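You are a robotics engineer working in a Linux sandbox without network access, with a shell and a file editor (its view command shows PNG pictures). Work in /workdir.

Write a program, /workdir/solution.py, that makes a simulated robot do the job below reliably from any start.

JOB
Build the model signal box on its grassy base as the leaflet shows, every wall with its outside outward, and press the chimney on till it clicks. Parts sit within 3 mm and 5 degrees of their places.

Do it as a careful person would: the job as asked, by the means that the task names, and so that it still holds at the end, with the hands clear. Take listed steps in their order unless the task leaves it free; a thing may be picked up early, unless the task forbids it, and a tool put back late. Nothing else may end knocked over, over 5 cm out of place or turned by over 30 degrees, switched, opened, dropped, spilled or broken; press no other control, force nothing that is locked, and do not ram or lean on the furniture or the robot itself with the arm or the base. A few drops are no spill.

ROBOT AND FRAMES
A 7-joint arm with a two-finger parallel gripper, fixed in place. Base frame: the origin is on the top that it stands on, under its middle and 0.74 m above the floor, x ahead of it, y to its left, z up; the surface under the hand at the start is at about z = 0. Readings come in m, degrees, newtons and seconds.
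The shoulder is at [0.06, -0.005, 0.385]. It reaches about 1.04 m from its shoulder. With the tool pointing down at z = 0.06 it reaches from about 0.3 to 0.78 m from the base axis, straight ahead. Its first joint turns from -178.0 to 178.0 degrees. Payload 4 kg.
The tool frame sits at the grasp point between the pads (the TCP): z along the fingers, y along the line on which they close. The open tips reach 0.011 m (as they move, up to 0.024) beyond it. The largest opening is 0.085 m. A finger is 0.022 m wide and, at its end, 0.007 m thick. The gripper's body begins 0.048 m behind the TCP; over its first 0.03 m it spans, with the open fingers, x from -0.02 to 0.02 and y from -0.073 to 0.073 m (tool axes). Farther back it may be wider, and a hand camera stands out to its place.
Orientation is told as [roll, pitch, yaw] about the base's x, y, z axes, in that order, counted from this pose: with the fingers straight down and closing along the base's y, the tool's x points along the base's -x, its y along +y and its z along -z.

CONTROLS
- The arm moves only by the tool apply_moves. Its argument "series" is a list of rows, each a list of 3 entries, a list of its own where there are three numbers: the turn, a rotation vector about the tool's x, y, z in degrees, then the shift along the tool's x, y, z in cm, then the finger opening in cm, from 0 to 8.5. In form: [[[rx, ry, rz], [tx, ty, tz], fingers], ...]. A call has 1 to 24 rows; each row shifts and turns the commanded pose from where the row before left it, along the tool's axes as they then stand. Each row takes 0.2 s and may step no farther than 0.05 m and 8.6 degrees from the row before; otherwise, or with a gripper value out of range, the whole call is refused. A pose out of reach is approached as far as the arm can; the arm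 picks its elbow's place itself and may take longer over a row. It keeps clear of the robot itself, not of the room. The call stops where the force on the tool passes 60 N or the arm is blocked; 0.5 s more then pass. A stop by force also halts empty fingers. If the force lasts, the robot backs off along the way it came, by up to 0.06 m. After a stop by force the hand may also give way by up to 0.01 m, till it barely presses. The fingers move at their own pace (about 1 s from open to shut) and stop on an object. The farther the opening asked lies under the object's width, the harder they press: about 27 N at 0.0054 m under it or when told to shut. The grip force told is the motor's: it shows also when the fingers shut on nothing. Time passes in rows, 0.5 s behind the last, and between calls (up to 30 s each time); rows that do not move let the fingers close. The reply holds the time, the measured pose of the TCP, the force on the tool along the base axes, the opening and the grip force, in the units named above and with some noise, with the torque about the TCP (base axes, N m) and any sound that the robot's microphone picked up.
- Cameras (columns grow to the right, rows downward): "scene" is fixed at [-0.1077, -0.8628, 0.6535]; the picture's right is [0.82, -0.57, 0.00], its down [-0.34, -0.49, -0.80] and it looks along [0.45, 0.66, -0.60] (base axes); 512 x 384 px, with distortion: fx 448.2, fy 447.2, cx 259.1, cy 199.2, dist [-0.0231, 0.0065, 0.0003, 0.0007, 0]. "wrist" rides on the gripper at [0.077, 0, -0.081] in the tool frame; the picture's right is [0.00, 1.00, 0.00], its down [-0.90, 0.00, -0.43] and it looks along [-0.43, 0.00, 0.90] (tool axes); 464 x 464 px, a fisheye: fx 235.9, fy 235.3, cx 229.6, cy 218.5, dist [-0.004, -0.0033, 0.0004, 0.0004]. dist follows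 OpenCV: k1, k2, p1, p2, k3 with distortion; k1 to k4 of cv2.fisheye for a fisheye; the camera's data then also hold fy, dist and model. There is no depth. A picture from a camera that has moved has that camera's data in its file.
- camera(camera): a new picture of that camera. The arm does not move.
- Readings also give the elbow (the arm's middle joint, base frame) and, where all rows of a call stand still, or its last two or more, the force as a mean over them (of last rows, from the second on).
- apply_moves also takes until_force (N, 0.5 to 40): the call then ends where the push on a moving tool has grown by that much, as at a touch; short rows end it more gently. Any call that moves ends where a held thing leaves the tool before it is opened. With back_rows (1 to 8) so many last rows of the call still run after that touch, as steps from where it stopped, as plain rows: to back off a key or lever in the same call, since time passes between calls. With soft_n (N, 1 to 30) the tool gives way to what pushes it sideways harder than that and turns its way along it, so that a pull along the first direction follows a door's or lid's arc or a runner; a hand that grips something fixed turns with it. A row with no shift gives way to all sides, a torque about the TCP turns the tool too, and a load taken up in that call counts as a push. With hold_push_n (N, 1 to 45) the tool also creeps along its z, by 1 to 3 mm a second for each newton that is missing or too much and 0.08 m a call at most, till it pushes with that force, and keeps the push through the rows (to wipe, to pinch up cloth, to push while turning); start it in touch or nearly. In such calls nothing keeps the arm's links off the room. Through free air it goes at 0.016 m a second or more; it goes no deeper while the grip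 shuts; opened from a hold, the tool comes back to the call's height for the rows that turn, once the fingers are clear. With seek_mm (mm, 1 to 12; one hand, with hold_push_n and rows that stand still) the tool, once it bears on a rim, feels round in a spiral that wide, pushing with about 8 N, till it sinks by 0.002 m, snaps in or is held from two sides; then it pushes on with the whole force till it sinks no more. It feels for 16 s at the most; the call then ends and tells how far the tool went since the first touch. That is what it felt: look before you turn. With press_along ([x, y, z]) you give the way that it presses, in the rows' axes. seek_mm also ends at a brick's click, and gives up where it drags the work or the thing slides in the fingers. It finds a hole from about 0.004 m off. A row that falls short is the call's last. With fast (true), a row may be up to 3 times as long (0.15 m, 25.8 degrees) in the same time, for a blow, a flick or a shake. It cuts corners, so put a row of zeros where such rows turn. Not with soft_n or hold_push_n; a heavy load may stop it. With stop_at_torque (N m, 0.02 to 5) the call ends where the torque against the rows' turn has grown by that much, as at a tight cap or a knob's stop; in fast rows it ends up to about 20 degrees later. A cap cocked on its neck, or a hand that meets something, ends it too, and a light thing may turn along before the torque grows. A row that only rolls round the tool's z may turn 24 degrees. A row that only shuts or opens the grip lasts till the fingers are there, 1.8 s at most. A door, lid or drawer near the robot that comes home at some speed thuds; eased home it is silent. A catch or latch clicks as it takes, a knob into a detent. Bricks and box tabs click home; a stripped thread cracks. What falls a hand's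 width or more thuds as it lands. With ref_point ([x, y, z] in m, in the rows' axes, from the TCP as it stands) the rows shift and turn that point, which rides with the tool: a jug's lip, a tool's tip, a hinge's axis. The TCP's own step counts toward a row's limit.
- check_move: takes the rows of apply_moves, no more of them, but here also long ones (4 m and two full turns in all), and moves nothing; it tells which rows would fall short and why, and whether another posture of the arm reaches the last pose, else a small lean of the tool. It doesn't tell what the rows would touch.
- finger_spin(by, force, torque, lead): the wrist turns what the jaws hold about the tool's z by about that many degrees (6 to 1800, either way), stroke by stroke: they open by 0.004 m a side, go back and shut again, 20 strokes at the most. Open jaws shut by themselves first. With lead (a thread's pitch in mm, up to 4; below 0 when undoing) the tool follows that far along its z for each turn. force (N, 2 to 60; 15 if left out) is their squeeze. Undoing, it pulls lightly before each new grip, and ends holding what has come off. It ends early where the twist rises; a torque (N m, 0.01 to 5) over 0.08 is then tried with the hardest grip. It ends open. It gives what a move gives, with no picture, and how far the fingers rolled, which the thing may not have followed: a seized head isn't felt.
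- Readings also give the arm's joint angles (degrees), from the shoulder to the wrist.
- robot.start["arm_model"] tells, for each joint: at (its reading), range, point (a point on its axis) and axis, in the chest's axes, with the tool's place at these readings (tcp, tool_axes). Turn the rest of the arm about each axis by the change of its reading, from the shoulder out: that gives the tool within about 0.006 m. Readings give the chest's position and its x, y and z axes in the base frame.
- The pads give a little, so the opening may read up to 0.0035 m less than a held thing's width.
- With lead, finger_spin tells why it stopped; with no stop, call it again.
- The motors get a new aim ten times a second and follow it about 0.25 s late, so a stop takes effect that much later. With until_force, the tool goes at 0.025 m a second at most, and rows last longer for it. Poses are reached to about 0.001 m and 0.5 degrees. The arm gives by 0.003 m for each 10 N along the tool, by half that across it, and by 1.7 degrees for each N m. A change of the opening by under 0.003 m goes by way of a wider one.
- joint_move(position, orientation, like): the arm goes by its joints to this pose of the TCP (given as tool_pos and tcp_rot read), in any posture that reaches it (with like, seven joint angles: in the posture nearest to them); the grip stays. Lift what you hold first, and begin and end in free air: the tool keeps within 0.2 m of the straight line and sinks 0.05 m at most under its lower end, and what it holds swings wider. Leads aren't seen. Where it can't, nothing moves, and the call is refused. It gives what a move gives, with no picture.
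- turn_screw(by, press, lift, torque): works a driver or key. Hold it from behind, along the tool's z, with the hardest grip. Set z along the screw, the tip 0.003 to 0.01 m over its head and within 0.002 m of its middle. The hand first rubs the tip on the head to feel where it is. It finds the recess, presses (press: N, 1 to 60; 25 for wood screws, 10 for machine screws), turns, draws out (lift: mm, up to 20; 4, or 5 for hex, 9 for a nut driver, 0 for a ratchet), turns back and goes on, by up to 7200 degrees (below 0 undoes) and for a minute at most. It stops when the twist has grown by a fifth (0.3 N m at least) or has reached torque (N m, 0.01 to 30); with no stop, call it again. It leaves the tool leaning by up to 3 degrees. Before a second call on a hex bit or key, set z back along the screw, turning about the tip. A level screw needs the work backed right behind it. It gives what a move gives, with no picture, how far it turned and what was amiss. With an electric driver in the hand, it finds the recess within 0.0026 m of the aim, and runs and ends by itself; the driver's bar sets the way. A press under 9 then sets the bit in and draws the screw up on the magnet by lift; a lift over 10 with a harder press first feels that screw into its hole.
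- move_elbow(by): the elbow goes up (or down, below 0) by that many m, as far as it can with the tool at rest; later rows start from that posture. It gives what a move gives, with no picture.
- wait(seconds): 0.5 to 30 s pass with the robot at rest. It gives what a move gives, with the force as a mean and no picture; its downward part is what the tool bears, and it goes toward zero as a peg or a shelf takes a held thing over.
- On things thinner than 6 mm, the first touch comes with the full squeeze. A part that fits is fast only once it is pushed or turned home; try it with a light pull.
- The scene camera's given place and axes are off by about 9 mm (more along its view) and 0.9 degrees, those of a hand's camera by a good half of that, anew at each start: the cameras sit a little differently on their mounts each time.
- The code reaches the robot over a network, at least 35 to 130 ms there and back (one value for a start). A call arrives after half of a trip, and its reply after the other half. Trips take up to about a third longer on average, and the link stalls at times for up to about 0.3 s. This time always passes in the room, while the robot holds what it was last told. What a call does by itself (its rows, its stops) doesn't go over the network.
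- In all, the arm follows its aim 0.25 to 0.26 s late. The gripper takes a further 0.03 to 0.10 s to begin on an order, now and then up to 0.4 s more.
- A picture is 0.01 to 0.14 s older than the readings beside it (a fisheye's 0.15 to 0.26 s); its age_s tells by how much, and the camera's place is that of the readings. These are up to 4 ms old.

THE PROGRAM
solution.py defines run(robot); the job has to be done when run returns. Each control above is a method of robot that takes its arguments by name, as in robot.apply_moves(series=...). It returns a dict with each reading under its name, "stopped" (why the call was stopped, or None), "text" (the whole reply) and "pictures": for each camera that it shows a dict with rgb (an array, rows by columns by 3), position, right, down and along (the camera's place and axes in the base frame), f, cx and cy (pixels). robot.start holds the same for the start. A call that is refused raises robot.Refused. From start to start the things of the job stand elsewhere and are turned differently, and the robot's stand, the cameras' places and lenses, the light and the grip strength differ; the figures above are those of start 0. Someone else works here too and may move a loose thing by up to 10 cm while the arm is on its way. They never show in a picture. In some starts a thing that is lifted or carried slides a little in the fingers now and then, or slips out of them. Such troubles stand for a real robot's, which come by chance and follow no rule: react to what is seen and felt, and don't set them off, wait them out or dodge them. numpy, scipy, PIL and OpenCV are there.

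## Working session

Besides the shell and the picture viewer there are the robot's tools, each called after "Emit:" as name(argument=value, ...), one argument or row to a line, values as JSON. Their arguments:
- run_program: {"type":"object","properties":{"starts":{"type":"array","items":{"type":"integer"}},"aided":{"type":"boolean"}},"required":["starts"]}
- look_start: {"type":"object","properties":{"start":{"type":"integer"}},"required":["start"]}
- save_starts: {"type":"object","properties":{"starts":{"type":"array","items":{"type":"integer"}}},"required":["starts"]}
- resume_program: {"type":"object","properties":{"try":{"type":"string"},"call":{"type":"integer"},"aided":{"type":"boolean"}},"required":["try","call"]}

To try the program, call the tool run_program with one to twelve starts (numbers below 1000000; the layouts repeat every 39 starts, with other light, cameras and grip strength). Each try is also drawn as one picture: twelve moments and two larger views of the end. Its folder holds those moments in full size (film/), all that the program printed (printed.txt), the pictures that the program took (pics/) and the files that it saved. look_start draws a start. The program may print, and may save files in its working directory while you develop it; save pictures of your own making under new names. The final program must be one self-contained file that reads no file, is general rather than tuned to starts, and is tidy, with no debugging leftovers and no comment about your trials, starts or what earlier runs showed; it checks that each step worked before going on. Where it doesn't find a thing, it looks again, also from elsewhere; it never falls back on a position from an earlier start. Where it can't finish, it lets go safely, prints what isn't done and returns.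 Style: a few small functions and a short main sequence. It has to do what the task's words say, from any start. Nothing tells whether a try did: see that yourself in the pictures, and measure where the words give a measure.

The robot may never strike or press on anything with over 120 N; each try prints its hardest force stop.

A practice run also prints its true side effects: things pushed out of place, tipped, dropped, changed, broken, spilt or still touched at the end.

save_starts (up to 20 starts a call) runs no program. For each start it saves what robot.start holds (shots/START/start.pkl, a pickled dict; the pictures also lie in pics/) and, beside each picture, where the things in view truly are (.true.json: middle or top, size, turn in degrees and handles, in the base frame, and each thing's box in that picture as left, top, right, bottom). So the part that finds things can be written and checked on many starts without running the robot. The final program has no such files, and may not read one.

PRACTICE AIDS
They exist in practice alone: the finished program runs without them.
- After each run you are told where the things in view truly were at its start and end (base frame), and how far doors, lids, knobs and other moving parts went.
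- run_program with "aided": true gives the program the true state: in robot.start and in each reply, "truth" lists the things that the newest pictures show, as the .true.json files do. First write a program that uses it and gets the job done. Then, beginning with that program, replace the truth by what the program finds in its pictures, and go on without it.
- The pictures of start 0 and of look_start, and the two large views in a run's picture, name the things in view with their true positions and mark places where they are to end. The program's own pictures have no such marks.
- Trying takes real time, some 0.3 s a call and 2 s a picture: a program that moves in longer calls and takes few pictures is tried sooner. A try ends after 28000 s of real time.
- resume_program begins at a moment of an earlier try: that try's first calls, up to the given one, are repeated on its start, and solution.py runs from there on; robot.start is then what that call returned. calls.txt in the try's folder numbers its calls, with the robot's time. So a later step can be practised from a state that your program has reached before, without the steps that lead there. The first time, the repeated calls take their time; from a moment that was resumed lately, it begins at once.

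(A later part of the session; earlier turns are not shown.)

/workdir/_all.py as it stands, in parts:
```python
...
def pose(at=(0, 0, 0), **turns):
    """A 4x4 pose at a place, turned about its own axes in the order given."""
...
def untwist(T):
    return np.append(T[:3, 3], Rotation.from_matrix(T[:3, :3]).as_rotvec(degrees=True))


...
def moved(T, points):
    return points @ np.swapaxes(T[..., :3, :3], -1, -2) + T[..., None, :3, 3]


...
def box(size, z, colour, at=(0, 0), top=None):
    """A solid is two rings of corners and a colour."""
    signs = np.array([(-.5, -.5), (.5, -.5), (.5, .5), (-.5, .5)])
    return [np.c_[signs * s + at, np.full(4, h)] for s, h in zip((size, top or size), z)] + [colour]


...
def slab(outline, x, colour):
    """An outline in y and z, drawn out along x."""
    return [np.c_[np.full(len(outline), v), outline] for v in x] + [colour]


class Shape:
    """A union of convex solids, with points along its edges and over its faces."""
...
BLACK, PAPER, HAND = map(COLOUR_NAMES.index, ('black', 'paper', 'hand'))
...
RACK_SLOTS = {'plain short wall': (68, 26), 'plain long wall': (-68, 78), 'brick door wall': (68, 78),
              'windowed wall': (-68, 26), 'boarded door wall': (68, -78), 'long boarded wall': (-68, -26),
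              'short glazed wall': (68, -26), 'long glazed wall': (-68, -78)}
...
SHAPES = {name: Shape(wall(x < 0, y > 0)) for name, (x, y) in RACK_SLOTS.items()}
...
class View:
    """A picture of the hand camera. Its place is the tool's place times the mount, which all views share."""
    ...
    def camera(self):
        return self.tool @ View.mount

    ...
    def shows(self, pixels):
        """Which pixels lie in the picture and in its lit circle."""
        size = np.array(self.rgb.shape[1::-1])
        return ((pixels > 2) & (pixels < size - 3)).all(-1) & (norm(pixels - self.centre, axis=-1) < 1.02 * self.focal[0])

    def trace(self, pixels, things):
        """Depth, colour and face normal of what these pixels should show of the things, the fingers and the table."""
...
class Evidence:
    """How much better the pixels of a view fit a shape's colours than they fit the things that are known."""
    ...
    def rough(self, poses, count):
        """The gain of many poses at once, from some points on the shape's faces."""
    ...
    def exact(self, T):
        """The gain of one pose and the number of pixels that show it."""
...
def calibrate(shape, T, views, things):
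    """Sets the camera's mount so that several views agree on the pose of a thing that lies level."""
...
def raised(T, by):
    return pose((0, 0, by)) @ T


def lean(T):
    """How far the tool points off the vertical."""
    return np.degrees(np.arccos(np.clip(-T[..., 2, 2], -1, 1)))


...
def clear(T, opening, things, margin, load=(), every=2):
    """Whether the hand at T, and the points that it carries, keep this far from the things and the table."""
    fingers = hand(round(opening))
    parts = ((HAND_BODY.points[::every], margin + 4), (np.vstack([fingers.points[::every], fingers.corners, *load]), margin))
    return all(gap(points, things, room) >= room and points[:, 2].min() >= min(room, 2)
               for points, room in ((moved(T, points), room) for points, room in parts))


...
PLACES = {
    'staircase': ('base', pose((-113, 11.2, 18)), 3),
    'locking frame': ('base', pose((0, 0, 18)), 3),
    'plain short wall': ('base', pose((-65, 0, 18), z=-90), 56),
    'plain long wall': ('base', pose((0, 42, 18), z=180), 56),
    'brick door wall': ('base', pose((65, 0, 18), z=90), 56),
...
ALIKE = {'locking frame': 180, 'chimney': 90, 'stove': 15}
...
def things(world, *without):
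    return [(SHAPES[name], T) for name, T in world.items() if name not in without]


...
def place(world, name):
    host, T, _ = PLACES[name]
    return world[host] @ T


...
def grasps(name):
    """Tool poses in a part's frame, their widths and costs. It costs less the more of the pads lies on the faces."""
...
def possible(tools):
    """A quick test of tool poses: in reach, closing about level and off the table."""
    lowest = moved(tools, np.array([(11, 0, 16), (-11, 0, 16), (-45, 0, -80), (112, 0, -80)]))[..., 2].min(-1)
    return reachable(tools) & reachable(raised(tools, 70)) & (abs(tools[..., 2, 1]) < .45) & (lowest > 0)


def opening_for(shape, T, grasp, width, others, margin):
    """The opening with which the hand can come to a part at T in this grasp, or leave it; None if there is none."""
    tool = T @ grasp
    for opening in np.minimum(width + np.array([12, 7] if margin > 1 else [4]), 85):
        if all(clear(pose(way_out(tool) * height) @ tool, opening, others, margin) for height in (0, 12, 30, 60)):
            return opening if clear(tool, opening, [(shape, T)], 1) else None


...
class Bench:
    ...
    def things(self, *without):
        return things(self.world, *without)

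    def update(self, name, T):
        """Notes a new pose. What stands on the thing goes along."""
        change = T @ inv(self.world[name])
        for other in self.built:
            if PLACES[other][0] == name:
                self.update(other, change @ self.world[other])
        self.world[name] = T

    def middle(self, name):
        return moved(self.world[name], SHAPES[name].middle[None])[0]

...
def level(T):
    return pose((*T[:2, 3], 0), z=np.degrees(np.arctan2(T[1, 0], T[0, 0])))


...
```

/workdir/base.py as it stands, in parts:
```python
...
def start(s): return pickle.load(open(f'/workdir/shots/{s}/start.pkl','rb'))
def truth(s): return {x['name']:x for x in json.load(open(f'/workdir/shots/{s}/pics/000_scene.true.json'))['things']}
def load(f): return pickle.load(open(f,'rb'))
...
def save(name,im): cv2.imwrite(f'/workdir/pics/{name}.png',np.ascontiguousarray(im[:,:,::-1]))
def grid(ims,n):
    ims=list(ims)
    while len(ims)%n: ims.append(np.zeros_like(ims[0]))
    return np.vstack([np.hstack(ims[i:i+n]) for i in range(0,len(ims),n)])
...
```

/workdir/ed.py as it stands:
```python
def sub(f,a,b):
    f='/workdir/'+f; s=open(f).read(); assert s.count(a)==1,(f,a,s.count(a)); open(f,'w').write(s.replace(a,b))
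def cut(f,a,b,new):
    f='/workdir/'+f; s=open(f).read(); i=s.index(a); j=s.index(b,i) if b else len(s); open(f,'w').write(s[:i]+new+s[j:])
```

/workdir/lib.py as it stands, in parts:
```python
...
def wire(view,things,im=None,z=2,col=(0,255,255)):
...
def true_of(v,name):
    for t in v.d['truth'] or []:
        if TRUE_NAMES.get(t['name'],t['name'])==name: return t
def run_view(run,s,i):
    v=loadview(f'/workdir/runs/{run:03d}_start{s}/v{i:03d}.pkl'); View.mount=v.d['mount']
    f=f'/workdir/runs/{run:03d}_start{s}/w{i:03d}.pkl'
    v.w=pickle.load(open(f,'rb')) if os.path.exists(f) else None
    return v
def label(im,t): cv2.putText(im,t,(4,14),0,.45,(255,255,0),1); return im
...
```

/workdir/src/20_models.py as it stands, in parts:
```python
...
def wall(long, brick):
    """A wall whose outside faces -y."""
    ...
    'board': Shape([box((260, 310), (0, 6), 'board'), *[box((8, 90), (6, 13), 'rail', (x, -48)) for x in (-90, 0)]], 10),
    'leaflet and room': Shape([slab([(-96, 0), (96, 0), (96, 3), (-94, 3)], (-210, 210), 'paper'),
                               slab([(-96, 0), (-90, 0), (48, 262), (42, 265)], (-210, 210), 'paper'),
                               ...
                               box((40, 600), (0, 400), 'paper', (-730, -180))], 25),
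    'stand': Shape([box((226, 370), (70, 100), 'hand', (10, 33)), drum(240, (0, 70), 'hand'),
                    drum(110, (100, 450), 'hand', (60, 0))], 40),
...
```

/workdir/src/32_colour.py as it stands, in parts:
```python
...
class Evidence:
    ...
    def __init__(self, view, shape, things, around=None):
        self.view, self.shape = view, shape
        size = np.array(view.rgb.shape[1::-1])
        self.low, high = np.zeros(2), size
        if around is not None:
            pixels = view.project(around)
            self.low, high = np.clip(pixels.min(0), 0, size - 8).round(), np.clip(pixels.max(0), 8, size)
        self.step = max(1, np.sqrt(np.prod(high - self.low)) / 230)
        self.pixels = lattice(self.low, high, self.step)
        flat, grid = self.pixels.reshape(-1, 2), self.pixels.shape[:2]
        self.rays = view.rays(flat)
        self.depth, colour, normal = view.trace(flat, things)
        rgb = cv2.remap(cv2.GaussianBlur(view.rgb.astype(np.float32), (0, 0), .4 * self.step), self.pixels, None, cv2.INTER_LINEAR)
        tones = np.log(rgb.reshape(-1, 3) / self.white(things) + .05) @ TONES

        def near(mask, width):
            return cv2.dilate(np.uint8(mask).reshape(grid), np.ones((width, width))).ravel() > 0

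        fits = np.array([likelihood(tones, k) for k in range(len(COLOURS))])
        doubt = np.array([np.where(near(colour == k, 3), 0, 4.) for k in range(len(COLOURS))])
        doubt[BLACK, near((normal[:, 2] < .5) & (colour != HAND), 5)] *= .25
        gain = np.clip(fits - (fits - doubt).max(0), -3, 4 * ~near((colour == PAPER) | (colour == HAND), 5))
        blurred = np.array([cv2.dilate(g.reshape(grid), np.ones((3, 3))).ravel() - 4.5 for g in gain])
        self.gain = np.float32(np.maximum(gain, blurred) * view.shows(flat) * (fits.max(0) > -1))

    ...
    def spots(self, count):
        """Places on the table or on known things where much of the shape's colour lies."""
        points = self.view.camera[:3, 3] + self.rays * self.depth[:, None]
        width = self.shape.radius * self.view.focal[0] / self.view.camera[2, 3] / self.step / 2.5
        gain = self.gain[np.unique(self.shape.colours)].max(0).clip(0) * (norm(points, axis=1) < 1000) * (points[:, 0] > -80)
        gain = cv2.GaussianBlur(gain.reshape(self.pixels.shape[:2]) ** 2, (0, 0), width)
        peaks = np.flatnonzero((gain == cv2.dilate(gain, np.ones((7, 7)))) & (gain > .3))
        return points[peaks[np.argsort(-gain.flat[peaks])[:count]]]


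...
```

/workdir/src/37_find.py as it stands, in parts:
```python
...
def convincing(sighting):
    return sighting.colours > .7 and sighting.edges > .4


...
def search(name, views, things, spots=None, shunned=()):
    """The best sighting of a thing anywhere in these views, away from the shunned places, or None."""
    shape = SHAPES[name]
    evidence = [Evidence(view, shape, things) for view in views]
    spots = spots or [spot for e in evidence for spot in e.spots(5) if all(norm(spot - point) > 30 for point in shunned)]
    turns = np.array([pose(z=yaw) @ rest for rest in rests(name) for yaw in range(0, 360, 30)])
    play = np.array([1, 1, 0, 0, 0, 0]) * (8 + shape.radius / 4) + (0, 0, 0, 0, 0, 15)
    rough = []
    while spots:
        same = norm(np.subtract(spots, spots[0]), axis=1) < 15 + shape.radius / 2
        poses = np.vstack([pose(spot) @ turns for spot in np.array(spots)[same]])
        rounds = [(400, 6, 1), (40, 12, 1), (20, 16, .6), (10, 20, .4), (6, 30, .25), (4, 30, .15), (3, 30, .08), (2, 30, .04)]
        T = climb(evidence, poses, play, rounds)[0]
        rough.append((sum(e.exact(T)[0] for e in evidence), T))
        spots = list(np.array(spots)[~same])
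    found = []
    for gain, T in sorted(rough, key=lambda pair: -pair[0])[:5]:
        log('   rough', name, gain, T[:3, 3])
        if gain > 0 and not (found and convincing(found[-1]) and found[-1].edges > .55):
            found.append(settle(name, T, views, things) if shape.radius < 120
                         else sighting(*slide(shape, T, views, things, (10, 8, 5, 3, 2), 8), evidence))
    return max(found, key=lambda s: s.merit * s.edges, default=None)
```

```bash
cd /workdir && cat > t.py <<'E'
from lib import *
v=run_view(13,10,22); W=v.d['world']; n='plain long wall'
for k,T in W.items(): print(k,untwist(T))
others=things(W,n); tools,widths,costs=grasps(n); start=W[n]; goal=place(W,n); S=SHAPES[n]
ok=possible(start@tools)&possible(goal@tools)&(lean(goal@tools)<50)
idx=np.flatnonzero(ok); idx=idx[np.argsort(costs[idx]+lean(start@tools[idx])**2/40)]
c=collections.Counter()
for j in idx[::20]:
    a=opening_for(S,start,tools[j],widths[j],others,1); b=opening_for(S,goal,tools[j],widths[j],others,1.5)
    c[(a,b)]+=1
print(c)
j=idx[0]; T=start@tools[j]; print(untwist(tools[j]))
for k in W:
    if k==n: continue
    for nm,TT in (('pick',T),('put',goal@tools[j])):
        for h in (0,12,30,60):
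            if not clear(raised(TT,h),9,[(SHAPES[k],W[k])],1): print(nm,k,h)
E
python t.py
```

```text
stand [0. 0. 0. 0. 0. 0.]
base [ 320.28 -244.49    0.03    0.02    0.    -95.05]
leaflet and room [310.6  294.04   0.     0.     0.   -81.52]
rack [284.88  68.45   0.     0.     0.   -89.99]
plain long wall [362.87 136.46   6.     0.     0.   -89.99]
brick door wall [362.9    0.46   6.     0.     0.   -89.99]
windowed wall [310.87 136.45   6.     0.     0.   -89.99]
boarded door wall [206.9    0.43   6.     0.     0.   -89.99]
long boarded wall [258.87 136.44   6.     0.     0.   -89.99]
short glazed wall [258.9    0.44   6.     0.     0.   -89.99]
long glazed wall [206.87 136.43   6.     0.     0.   -89.99]
floor [ 252.08 -470.01   12.55    0.22   -0.16  -90.03]
roof [ 393.32 -475.04    5.24    1.04   -0.03  -89.97]
board [ 300.27 -514.73    0.      0.      0.    -89.94]
lever frame [ 245.01 -706.24    1.44   -5.99    1.68 -160.47]
chimney [ 269.43 -572.32    5.08   -1.55    1.61  171.27]
stove [ 358.06 -641.64    4.65   -1.18    5.15  124.04]
staircase [ 341.71 -133.29   18.07   -0.1     0.08  -95.22]
locking frame [ 320.03 -244.78   18.01   -0.04    0.03   84.92]
plain short wall [ 325.96 -180.14   18.06   -0.01   -0.17  174.76]
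Counter({(None, np.int64(17)): 116})
[ -0.     0.    60.02 180.     0.     0.  ]
pick leaflet and room 0
pick leaflet and room 12
pick leaflet and room 30
pick leaflet and room 60
```

```bash
cd /workdir && cat > t.py <<'E'
from lib import *
W=run_view(13,10,22).d['world']
ims=[]
for i in range(6):
    v=run_view(13,10,i); ims.append(cv2.resize(wire(v,[(SHAPES['leaflet and room'],W['leaflet and room'])]),(464,464)))
save('a',grid(ims,3))
for s in range(1,13):
    import glob
    f=sorted(glob.glob(f'runs/013_start{s}/v*.pkl'))[-1]; d=load(f); W=d['world']
    print(s,untwist(W['leaflet and room']), untwist(W['rack']), untwist(W['board']) if 'board' in W else None)
E
python t.py
```

```text
1 [569.46  71.65   0.    -0.    -0.   -91.6 ] [282.34 351.64   0.     0.     0.   -87.41] [ 299.81 -215.54    0.      0.      0.    -89.95]
2 [586.43 -98.1    0.     0.     0.   -89.64] [285.26 167.98   0.    -0.    -0.   -90.09] [ 300.1  -415.41    0.      0.      0.    -89.98]
3 [ 565.14 -120.2     0.      0.      0.    -89.95] [284.33 170.38   0.     0.     0.   -89.96] [ 300.24 -415.48    0.      0.      0.     90.04]
4 [ 583.34 -116.4     0.     -0.     -0.    -91.61] [285.18 168.04   0.    -0.    -0.   -90.1 ] [ 300.11 -415.39    0.      0.      0.     90.1 ]
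5 [555.99  33.68   0.    -0.    -0.   -90.12] [285.04 168.14   0.    -0.    -0.   -90.02] [ 300.69 -415.      0.      0.      0.    -89.84]
6 [ 573.68 -111.95    0.      0.      0.    -89.9 ] [282.75 166.59   0.     0.     0.   -88.09] [ 300.88 -414.83    0.      0.      0.    -89.91]
7 [ 577.14 -198.8     0.      0.      0.    -89.9 ] [285.04 168.27   0.    -0.    -0.   -90.05] [ 299.99 -415.3     0.      0.      0.    -89.9 ]Traceback (most recent call last):
  File "/workdir/t.py", line 10, in <module>
    print(s,untwist(W['leaflet and room']), untwist(W['rack']), untwist(W['board']) if 'board' in W else None)
                                                    ~^^^^^^^^
KeyError: 'rack'
```

View /workdir/pics/a.png

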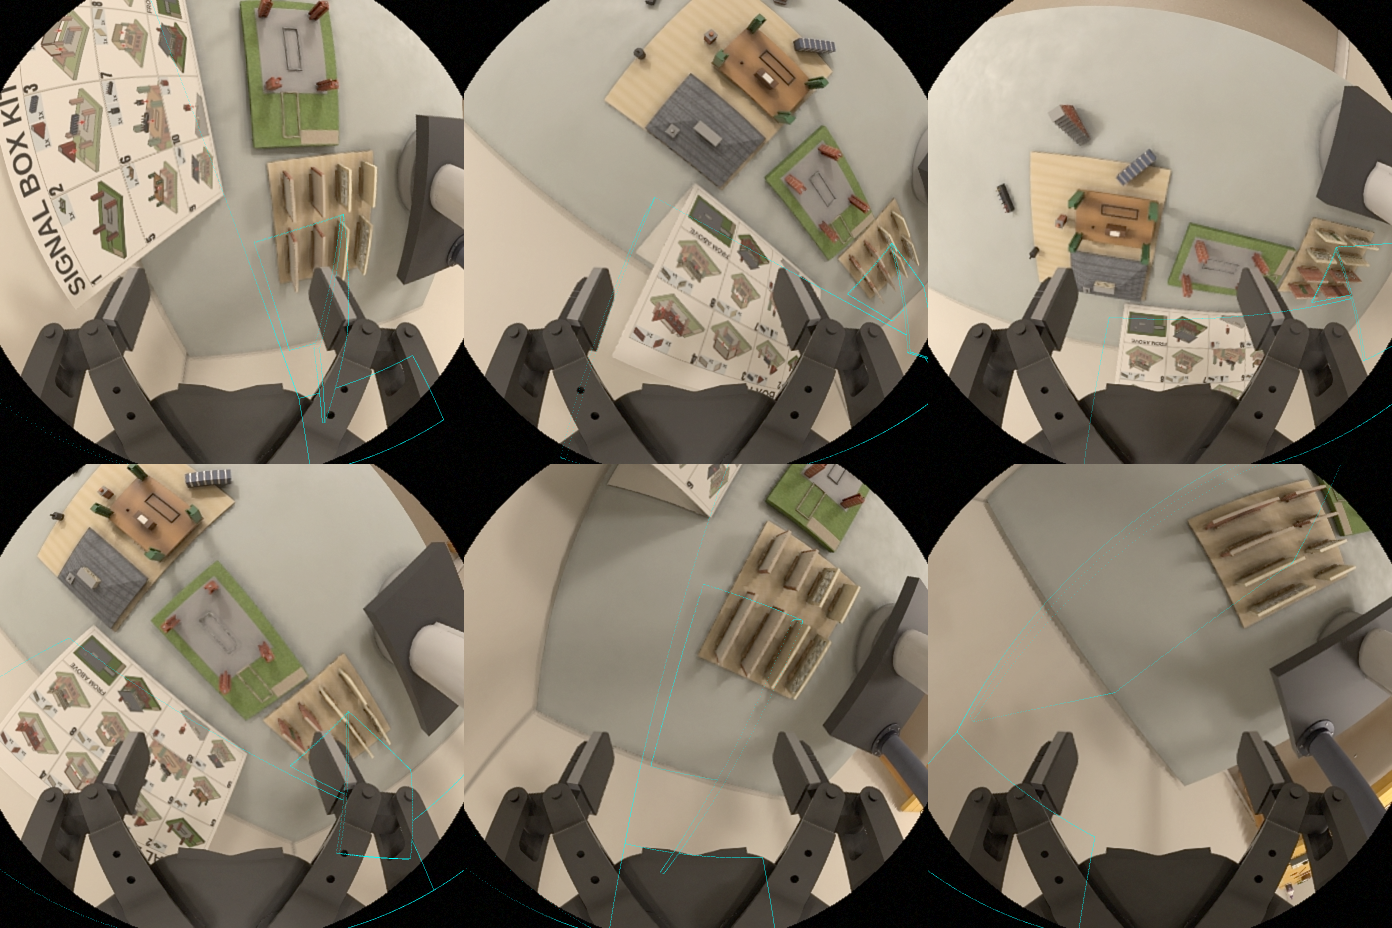

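```bash
cd /workdir && cat > t.py <<'E'
from lib import *
for s in range(39):
    tr=truth(s); l=[t for k,t in tr.items() if 'leaflet' in k]; w=[t for k,t in tr.items() if 'plain long' in k]
    print(s,[(np.round(np.array(t['centre'])*1000).tolist(),t['yaw']) for t in l+w],end='; ' if s%2==0 else '\n')
print()
S=SHAPES['leaflet and room']
for s in (10,5,7,2):
    V=[run_view(13,s,i) for i in range(6)]; W=run_view(13,s,6).d['world']; View.mount=V[0].d['mount']
    th=[(SHAPES[k],W[k]) for k in('stand','base')]
    E=[Evidence(v,S,th) for v in V]
    c=np.array([t for k,t in truth(s).items() if 'leaflet' in k][0]['centre'])*1000
    T=pose((c[0],c[1],0),z=-90)
    print(s,'true',sum(e.exact(T) for e in E),sum(e.rough(T[None],1000) for e in E),'found',sum(e.exact(W['leaflet and room']) for e in E),sum(e.rough(W['leaflet and room'][None],1000) for e in E))
    G=np.array([[pose((x,y,0))@T for x in range(-120,121,30)] for y in range(-200,201,40)])
    print((sum(e.rough(G.reshape(-1,4,4),1000) for e in E).reshape(G.shape[:2])/1e4).round(0))
E
python t.py
```

```text
0 [([363.0, 236.0, 34.0], -90.0)]; 1 [([357.0, 423.0, 34.0], -87.0)]
2 [([363.0, 236.0, 34.0], -90.0)]; 3 [([362.0, 239.0, 34.0], -90.0)]
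4 [([363.0, 236.0, 34.0], -90.0)]; 5 [([363.0, 236.0, 34.0], -90.0)]
6 [([358.0, 237.0, 34.0], -88.0)]; 7 [([363.0, 236.0, 34.0], -90.0)]
8 [([363.0, 286.0, 34.0], -90.0)]; 9 [([363.0, 236.0, 34.0], -90.0)]
10 [([363.0, 136.0, 34.0], -90.0)]; 11 [([363.0, 286.0, 34.0], -90.0)]
12 [([363.0, 286.0, 34.0], -90.0)]; 13 [([363.0, 236.0, 34.0], -90.0)]
14 [([363.0, 186.0, 34.0], -90.0)]; 15 [([363.0, 436.0, 34.0], -90.0)]
16 [([363.0, 236.0, 34.0], -90.0)]; 17 [([363.0, 436.0, 34.0], -90.0)]
18 [([363.0, 336.0, 34.0], -90.0)]; 19 [([363.0, 236.0, 34.0], -90.0)]
20 [([313.0, 286.0, 34.0], -90.0)]; 21 [([363.0, 236.0, 34.0], -90.0)]
22 [([352.0, 269.0, 34.0], -87.0)]; 23 [([363.0, 186.0, 34.0], -90.0)]
24 [([363.0, 236.0, 34.0], -90.0)]; 25 [([353.0, 221.0, 34.0], -87.0)]
26 [([365.0, 233.0, 34.0], -91.0)]; 27 [([363.0, 536.0, 34.0], -90.0)]
28 [([363.0, 236.0, 34.0], -90.0)]; 29 [([363.0, 436.0, 34.0], -90.0)]
30 [([363.0, 236.0, 34.0], -90.0)]; 31 [([570.0, 80.0, 133.0], -90.0), ([363.0, 436.0, 34.0], -90.0)]
32 [([363.0, 186.0, 34.0], -90.0)]; 33 [([363.0, 436.0, 34.0], -90.0)]
34 [([363.0, 186.0, 34.0], -90.0)]; 35 [([363.0, 186.0, 34.0], -90.0)]
36 [([349.0, 283.0, 34.0], -85.0)]; 37 [([363.0, 236.0, 34.0], -90.0)]
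38 [([363.0, 236.0, 34.0], -90.0)]; Traceback (most recent call last):
  File "/workdir/t.py", line 11, in <module>
    c=np.array([t for k,t in truth(s).items() if 'leaflet' in k][0]['centre'])*1000
               ~~~~~~~~~~~~~~~~~~~~~~~~~~~~~~~~~~~~~~~~~~~~~~~~~^^^
IndexError: list index out of range
```

```bash
cd /workdir && cat > t.py <<'E'
from lib import *
S=SHAPES['leaflet and room']
for s in (10,5,7,2):
    V=[run_view(13,s,i) for i in range(6)]; W=run_view(13,s,6).d['world']; View.mount=V[0].d['mount']
    th=[(SHAPES[k],W[k]) for k in('stand','base')]
    E=[Evidence(v,S,th) for v in V]
    c=np.array([true_of(v,'leaflet') for v in V if true_of(v,'leaflet')][0]['centre'])*1000
    T=pose((c[0],c[1],0),z=-90); print(c)
    print(s,'true',sum(e.exact(T) for e in E),sum(e.rough(T[None],1000) for e in E),'found',sum(e.exact(W['leaflet and room']) for e in E),sum(e.rough(W['leaflet and room'][None],1000) for e in E))
    G=np.array([[pose((x,y,0))@T for x in range(-120,121,30)] for y in range(-200,201,40)])
    print((sum(e.rough(G.reshape(-1,4,4),1000) for e in E).reshape(G.shape[:2])/1e4).round(0))
E
python t.py
```

```text
Traceback (most recent call last):
  File "/workdir/t.py", line 7, in <module>
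    c=np.array([true_of(v,'leaflet') for v in V if true_of(v,'leaflet')][0]['centre'])*1000
               ~~~~~~~~~~~~~~~~~~~~~~~~~~~~~~~~~~~~~~~~~~~~~~~~~~~~~~~~~^^^
IndexError: list index out of range
```

```bash
cd /workdir && cat > t.py <<'E'
from lib import *
S=SHAPES['leaflet and room']
for s in (10,5,7,2):
    V=[run_view(13,s,i) for i in range(6)]; W=run_view(13,s,6).d['world']; View.mount=V[0].d['mount']
    th=[(SHAPES[k],W[k]) for k in('stand','base')]
    E=[Evidence(v,S,th) for v in V]
    c=(570,-120+(-100 if s==10 else 0))
    T=pose((c[0],c[1],0),z=-90); print(c)
    print(s,'true',sum(e.exact(T) for e in E),sum(e.rough(T[None],1000) for e in E),'found',sum(e.exact(W['leaflet and room']) for e in E),sum(e.rough(W['leaflet and room'][None],1000) for e in E))
    G=np.array([[pose((x,y,0))@T for x in range(-120,121,30)] for y in range(-200,201,40)])
    print((sum(e.rough(G.reshape(-1,4,4),1000) for e in E).reshape(G.shape[:2])/1e4).round(0))
print([t['name'] for t in V[0].d['truth']])
E
python t.py
```

```text
(570, -220)
10 true [582283.68 205267.85] [710269.14] found [ 48745.5  261501.21] [-54022.95]
[[ 6. 12. 14. 30. 36. 33. 30. 30. 26.]
 [14.  9. 17. 25. 11. 75. 76. 55. 27.]
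 [28. 39. 42. 46. 41. 32. 42. 52. 49.]
 [34. 39. 52. 60. 61. 50. 48. 54. 46.]
 [33. 43. 56. 65. 73. 59. 54. 52. 47.]
 [36. 46. 56. 58. 71. 65. 56. 55. 49.]
 [29. 39. 50. 61. 62. 59. 58. 49. 45.]
 [30. 30. 39. 50. 54. 55. 53. 47. 41.]
 [19. 28. 40. 43. 52. 45. 43. 41. 40.]
 [14. 22. 36. 44. 45. 46. 40. 40. 35.]
 [ 8. 10. 22. 34. 40. 40. 37. 36. 34.]]
(570, -120)
5 true [483505.89 185199.33] [593727.21] found [494347.37 172493.2 ] [631986.72]
[[13. 26. 23. 33. 27. 26. 25. 39. 41.]
 [20. 23. 37. 47. 41. 37. 37. 38. 37.]
 [18. 29. 39. 47. 50. 44. 42. 36. 40.]
 [22. 36. 47. 53. 53. 48. 47. 44. 41.]
 [39. 38. 49. 60. 57. 53. 48. 49. 45.]
 [39. 46. 55. 65. 59. 55. 51. 49. 48.]
 [38. 46. 63. 69. 61. 61. 54. 47. 41.]
 [36. 46. 61. 67. 66. 59. 54. 48. 44.]
 [37. 51. 55. 68. 67. 59. 54. 46. 46.]
 [31. 43. 50. 65. 60. 59. 51. 46. 41.]
 [24. 33. 45. 56. 56. 49. 49. 43. 36.]]
(570, -120)
7 true [520480.07 185170.84] [638055.79] found [430535.92 195931.57] [533064.16]
[[12. 25. 23. 36. 34. 30. 31. 42. 38.]
 [14. 24. 35. 48. 48. 39. 39. 42. 38.]
 [13. 30. 38. 45. 54. 49. 42. 42. 41.]
 [16. 34. 45. 50. 54. 51. 47. 47. 41.]
 [28. 37. 46. 57. 60. 56. 54. 51. 39.]
 [33. 30. 50. 56. 64. 60. 54. 46. 47.]
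 [21. 32. 44. 54. 59. 58. 54. 43. 40.]
 [19. 35. 47. 51. 54. 53. 48. 42. 40.]
 [14. 25. 35. 47. 55. 50. 47. 43. 39.]
 [ 6. 22. 27. 42. 46. 42. 41. 39. 38.]
 [ 5. 13. 28. 36. 42. 36. 37. 34. 32.]]
(570, -120)
2 true [488745.13 183917.32] [548542.28] found [473330.35 169318.7 ] [569384.88]
[[12. 19. 22. 32. 28. 21. 27. 37. 36.]
 [ 9. 17. 30. 32. 45. 37. 38. 41. 36.]
 [11. 20. 31. 39. 44. 47. 41. 40. 39.]
 [16. 24. 37. 42. 52. 51. 46. 44. 39.]
 [18. 27. 39. 49. 59. 52. 49. 48. 37.]
 [25. 23. 44. 49. 55. 56. 54. 45. 42.]
 [21. 30. 38. 52. 55. 53. 51. 43. 39.]
 [20. 20. 38. 49. 58. 52. 50. 41. 38.]
 [13. 19. 30. 45. 51. 47. 45. 41. 37.]
 [ 7. 16. 22. 37. 42. 42. 42. 37. 36.]
 [11. 10. 20. 36. 41. 32. 36. 32. 32.]]
['grassy kit base', 'windowed long brick wall', 'plain long brick wall', 'plain short brick wall', 'brick door wall', 'long glazed wall', 'long boarded wall', 'boarded door wall', 'short glazed wall', 'locking frame', 'cabin floor', 'lever frame', 'round stove', 'slate roof', 'brick staircase', 'brick chimney']
```

```bash
cd /workdir && cat > t.py <<'E'
from lib import *
S=SHAPES['leaflet and room']; ims=[]
for s in (5,):
    V=[run_view(13,s,i) for i in range(6)]; W=run_view(13,s,6).d['world']; View.mount=V[0].d['mount']
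    th=[(SHAPES[k],W[k]) for k in('stand','base')]
    T=pose((570,-120,0),z=-90)
    for v in V:
        e=Evidence(v,S,th); g=e.gain[PAPER].reshape(e.pixels.shape[:2]); im=np.uint8(np.dstack([np.clip(-g,0,4)*63,np.clip(g,0,4)*63,g*0]))
        ims.append(cv2.resize(wire(v,[(S,T)]),(300,300))); ims.append(cv2.resize(im,(300,300)))
save('a',grid(ims,4))
E
python t.py
```

```text
(no output)
```

View /workdir/pics/a.png

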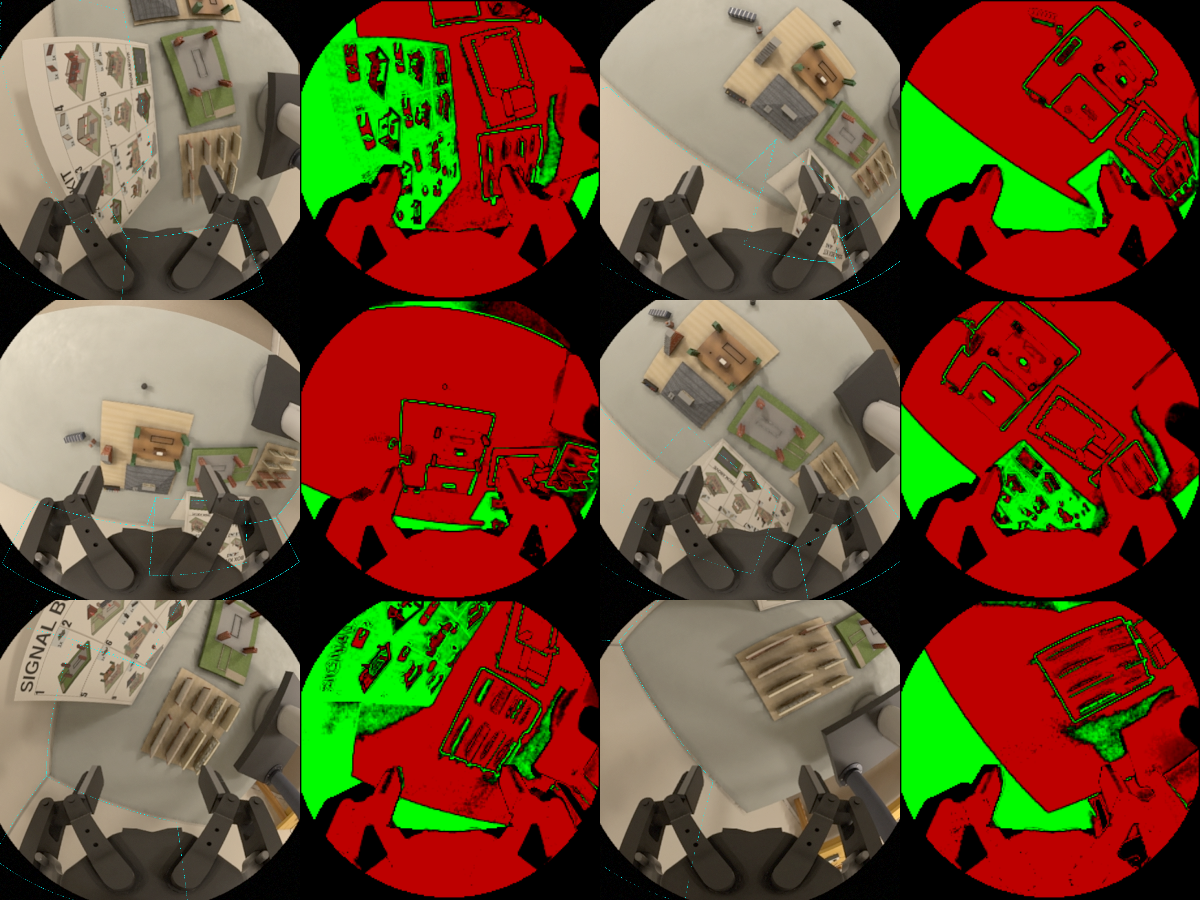

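```bash
cd /workdir
python - <<'E'
from ed import *
cut('src/20_models.py',"    'leaflet and room': Shape(","    'stand': Shape(","""    'leaflet': Shape([slab([(-96, 0), (96, 0), (96, 3), (-94, 3)], (-210, 210), 'paper'),
                      slab([(-96, 0), (-90, 0), (48, 262), (42, 265)], (-210, 210), 'paper')], 15),
    'room': Shape([box((40, 1600), (0, 400), 'paper', (20, -760)), box((700, 40), (0, 400), 'paper', (-350, 20))], 50),
""")
s=open('src/37_find.py').read()
s+='''

def room_corner(views, things):
    """Where the walls of the room meet: the corner of the quadrant that holds the most table and the least wall."""
    steps, gain = np.arange(-1000, 1500, 10), 0
    for view in views:
        e = Evidence(view, SHAPES['room'], things)
        x, y, z = (view.camera[:3, 3] + e.rays * e.depth[:, None]).T
        gain += np.histogram2d(x, y, [steps, steps], weights=e.gain[PAPER] * (z < 1))[0]
    return pose((*steps[list(np.unravel_index(gain.cumsum(0).cumsum(1).argmin(), gain.shape))] + 10, 0))
'''
open('src/37_find.py','w').write(s)
E
cat > t.py <<'E'
from lib import *
ims=[]
for s in map(int,sys.argv[1:]):
    r=13 if s else 12
    V=[run_view(r,s,i) for i in range(6)]; W=run_view(r,s,6).d['world']; View.mount=V[0].d['mount']
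    th=[(SHAPES[k],W[k]) for k in('stand','base')]
    t=time.time(); R=room_corner(V,th); th.append((SHAPES['room'],R)); t1=time.time()
    f=search('leaflet',V,th)
    print(s,R[:2,3],untwist(f.pose),round(f.colours,2),round(f.edges,2),round(t1-t,1),round(time.time()-t1,1))
    ims.append(label(cv2.resize(wire(V[0],[(SHAPES['leaflet'],f.pose),th[-1]],z=3),(340,340),interpolation=cv2.INTER_AREA),str(s)))
save('a',grid(ims,4))
E
python t.py 1 2 3 4 5 6 7 8 9 10 11 12
```

```text
1 [650. 770.] [580.53  74.26   0.     0.     0.   -89.33] 1.02 0.37 0.9 1.7
2 [670. 600.] [ 584.08 -117.58    0.      0.      0.    -88.58] 1.06 0.33 0.8 2.2
3 [640. 580.] [ 565.46 -123.54    0.     -0.     -0.    -90.19] 0.88 0.62 0.8 1.7
4 [650. 590.] [ 568.66 -121.35    0.      0.      0.    -89.94] 1.04 0.57 0.8 1.8
5 [660. 580.] [542.19 -20.86   0.    -0.    -0.   -94.87] 1.4 0.49 0.9 2.5
6 [650. 590.] [ 574.65 -120.06    0.      0.      0.    -88.66] 0.84 0.32 0.8 1.9
7 [650. 590.] [ 572.01 -110.98    0.      0.      0.    -88.42] 1.11 0.34 0.8 1.8
8 [640. 640.] [-222.1   590.15    0.      0.      0.     89.59] 2.51 0.71 0.8 2.5
9 [650. 590.] [-242.61  496.35    0.      0.      0.     89.9 ] 2.07 0.75 0.8 1.7
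10 [670. 490.] [-225.98  374.59    0.      0.      0.     88.39] 1.3 0.55 0.8 1.7
11 [670. 640.] [562.41  51.14   0.    -0.    -0.   -91.41] 1.16 0.41 0.8 2.8
12 [660. 640.] [579.59 -73.08   0.     0.     0.   -89.59] 0.95 0.52 0.9 2.7
```

```bash
cd /workdir && python - <<'E'
from ed import *
sub('src/20_models.py',"box((700, 40), (0, 400), 'paper', (-350, 20))], 50)","box((1600, 40), (0, 400), 'paper', (-800, 20))], 60)")
E
python t.py 1 2 3 4 5 6 7 8 9 10 11 12
```

```text
1 [650. 770.] [580.53  74.26   0.     0.     0.   -89.33] 1.02 0.37 0.9 2.1
2 [670. 600.] [ 581.61 -118.39    0.      0.      0.    -88.26] 1.07 0.3 1.0 2.8
3 [640. 580.] [ 565.46 -123.54    0.     -0.     -0.    -90.19] 0.88 0.62 1.0 1.9
4 [650. 590.] [ 568.66 -121.35    0.      0.      0.    -89.94] 1.04 0.57 0.8 1.6
5 [660. 580.] [542.19 -20.86   0.    -0.    -0.   -94.87] 1.4 0.49 0.8 2.4
6 [650. 590.] [ 574.65 -120.06    0.      0.      0.    -88.66] 0.84 0.32 0.8 1.8
7 [650. 590.] [ 572.01 -110.98    0.      0.      0.    -88.42] 1.11 0.34 0.9 2.3
8 [640. 640.] [-222.76  477.48    0.      0.      0.     89.74] 1.3 0.81 1.0 2.7
9 [650. 590.] [-243.09  573.5     0.      0.      0.     90.12] 1.81 0.7 0.7 1.7
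10 [670. 490.] [ 573.52 -195.53    0.      0.      0.    -89.18] 0.99 0.24 0.9 1.7
11 [670. 640.] [562.41  51.14   0.    -0.    -0.   -91.41] 1.16 0.41 1.0 2.6
12 [660. 640.] [579.59 -73.08   0.     0.     0.   -89.59] 0.95 0.52 0.8 2.2
```

View /workdir/pics/a.png

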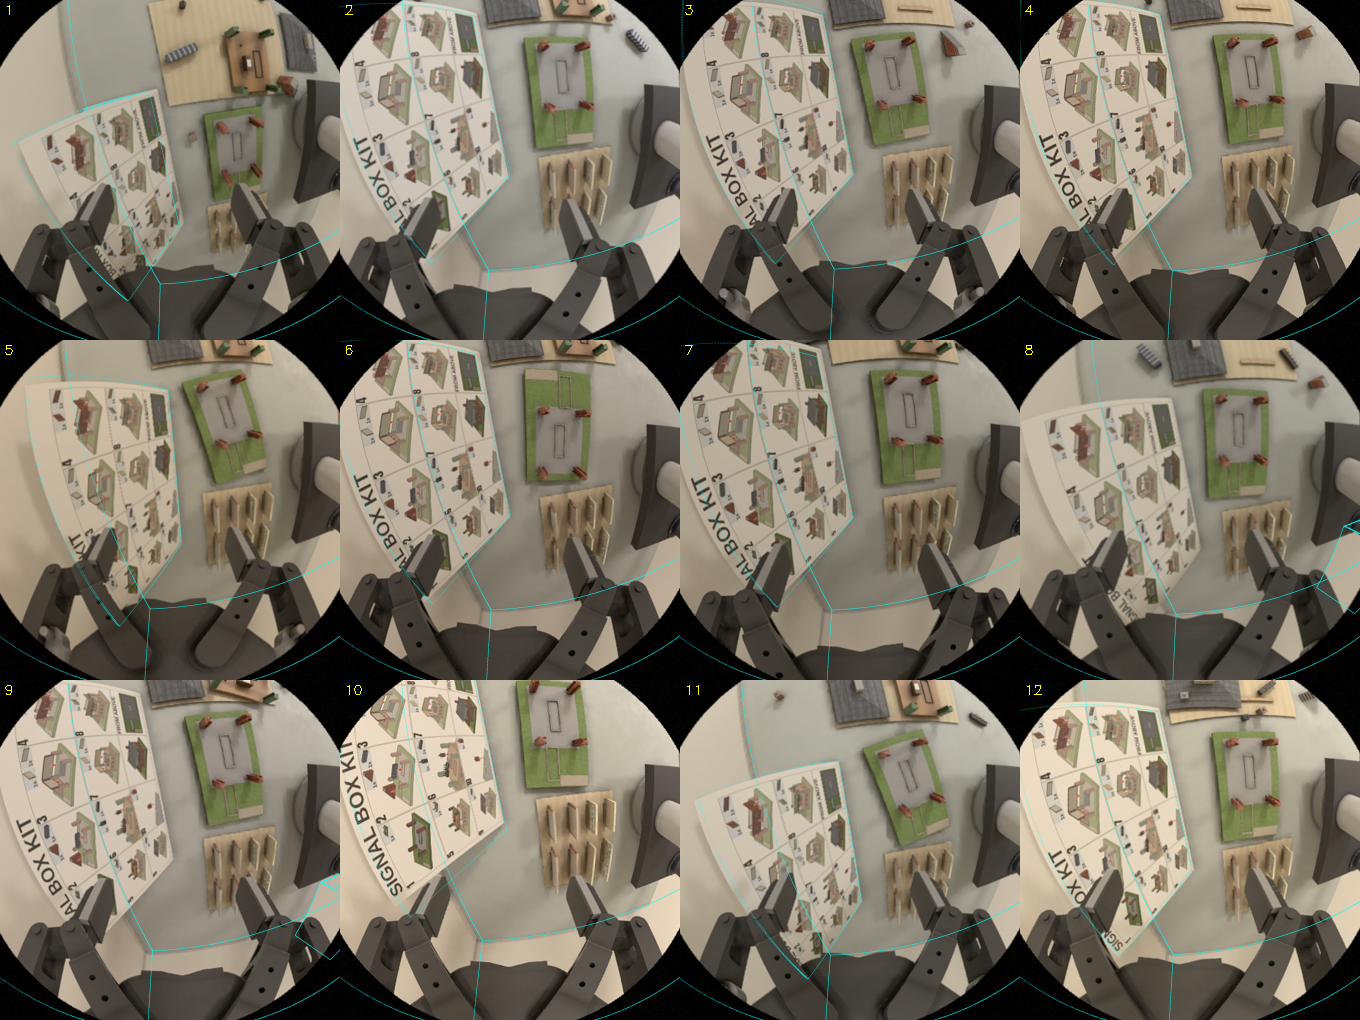

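```bash
cd /workdir && python - <<'E'
from ed import *
sub('src/32_colour.py',"""        self.depth, colour, normal = view.trace(flat, things)
""","""        self.depth, colour, normal = view.trace(flat, things)
        self.points = view.camera[:3, 3] + self.rays * self.depth[:, None]
""")
sub('src/32_colour.py',"* view.shows(flat) * (fits.max(0) > -1))","* view.shows(flat) * (fits.max(0) > -1) * (self.points[:, 0] > -80))")
sub('src/32_colour.py',"""        points = self.view.camera[:3, 3] + self.rays * self.depth[:, None]
        width""","""        width""")
sub('src/32_colour.py',"(norm(points, axis=1) < 1000) * (points[:, 0] > -80)","(norm(self.points, axis=1) < 1000)")
sub('src/32_colour.py',"return points[peaks[","return self.points[peaks[")
sub('src/37_find.py',"x, y, z = (view.camera[:3, 3] + e.rays * e.depth[:, None]).T","x, y, z = e.points.T")
sub('src/37_find.py',"(10, 8, 5, 3, 2), 8)","(14, 12, 10, 8, 5, 3, 2), 8)")
E
cat > test_find.py <<'E'
from lib import *
def true_pose(V,name):
    for v in V:
        t=true_of(v,name)
        if t: return t
def err(name,T,t):
    if not t: return 'no truth'
    c=moved(T,SHAPES[name].middle[None])[0]; yaw=np.degrees(np.arctan2(T[1,0],T[0,0])); per=ALIKE.get(name,360)
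    return f"d{np.round(c-np.array(t['centre'])*1000,0)} yaw{(yaw-t['yaw']+per/2)%per-per/2:.0f} tilt {np.degrees(np.arccos(T[2,2].clip(-1,1))):.0f}/{t['tilt']:.0f}"
if __name__=='__main__':
  for s in map(int,sys.argv[1:]):
    r=13 if s else 12
    V=[run_view(r,s,i) for i in range(10)]; View.mount=V[0].d['mount']; W={'stand':np.eye(4)}; views=V[:6]; t0=time.time()
    def note(n,f):
        W[n]=f.pose; e=err(n,f.pose,true_pose(V,n)) if n in PLACES or n=='base' else untwist(f.pose)
        c=moved(f.pose,SHAPES[n].middle[None])[0]; t=true_pose(V,n)
        if not t or norm(c-np.array(t['centre'])*1000)>3 or not convincing(f) or f.edges<.5: print(s,n,round(f.colours,2),round(f.edges,2),e)
    W['base']=search('base',views,things(W)).pose; W['room']=room_corner(views,things(W)); W['leaflet']=search('leaflet',views,things(W)).pose
    W['base'],q=calibrate(SHAPES['base'],level(W['base']),V[6:]+views,things(W,'base'))
    note('leaflet',search('leaflet',views,things(W,'leaflet')))
    W['rack']=level(search('full rack',views,things(W)).pose); W.update({k:W['rack']@pose((x,y,6)) for k,(x,y) in RACK_SLOTS.items()})
    for n in 'floor', 'roof', 'board', 'staircase', 'locking frame', 'lever frame', 'chimney', 'stove':
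        f=search(n,views,things(W))
        if f is None: print(s,n,'NONE'); continue
        if n=='board': W[n]=min((level(f.pose) @ pose(z=turn) for turn in (0, 180)),key=lambda T: norm((T @ pose((-45, -48, 0)) - W['floor'])[:2, 3]))
        else: note(n,f)
    print(s,'cal',round(q,2),'time',round(time.time()-t0),flush=True)
E
(python test_find.py 1 2 3 4 5 6 > o1 2>&1 &) ; python test_find.py 7 8 9 10 11 12 > o2 2>&1; sleep 15; cat o1 o2
```

```text
1 leaflet 1.11 0.45 [575.19  79.42   0.     0.     0.   -88.3 ]
1 stove 0.57 0.69 d[-0. -0.  0.] yaw5 tilt 0/0
1 cal 0.76 time 68
2 leaflet 0.89 0.58 [ 570.62 -121.      0.      0.      0.    -89.87]
2 stove 0.68 0.7 d[-0. -0.  0.] yaw5 tilt 0/0
2 cal 0.74 time 58
3 leaflet 1.06 0.57 [ 570.25 -120.38    0.      0.      0.    -89.9 ]
3 floor 3.1 0.6 d[ 0.  0. -4.] yaw0 tilt 0/3
3 cal 0.79 time 48
4 leaflet 1.07 0.57 [ 570.38 -120.3     0.      0.      0.    -89.87]
4 floor 3.16 0.61 d[-0. -0. -4.] yaw-0 tilt 0/3
4 cal 0.78 time 49
5 leaflet 1.39 0.38 [549.91 -24.46   0.    -0.    -0.   -93.35]
5 cal 0.59 time 51
6 cal 0.77 time 56
7 leaflet 1.02 0.58 [ 570.25 -120.      0.      0.      0.    -89.9 ]
7 cal 0.73 time 54
8 leaflet 1.0 0.64 [560.19   4.26   0.     0.     0.   -89.96]
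8 stove 0.35 0.6 d[ 0. -0.  0.] yaw6 tilt 0/0
8 cal 0.72 time 59
9 leaflet 1.0 0.58 [ 569.97 -119.96    0.      0.      0.    -89.85]
9 lever frame 2.47 0.63 d[ 5.  4. -7.] yaw0 tilt 90/0
9 cal 0.76 time 52
10 leaflet 0.89 0.26 [ 573.78 -187.33    0.      0.      0.    -88.45]
10 cal 0.76 time 50
11 leaflet 1.19 0.48 [568.77  51.18   0.    -0.    -0.   -90.32]
11 cal 0.7 time 54
12 leaflet 1.04 0.68 [570.24 -69.99  -0.     0.     0.   -89.87]
12 floor 3.12 0.6 d[ 1.  0. -3.] yaw0 tilt 0/3
12 cal 0.76 time 53
```

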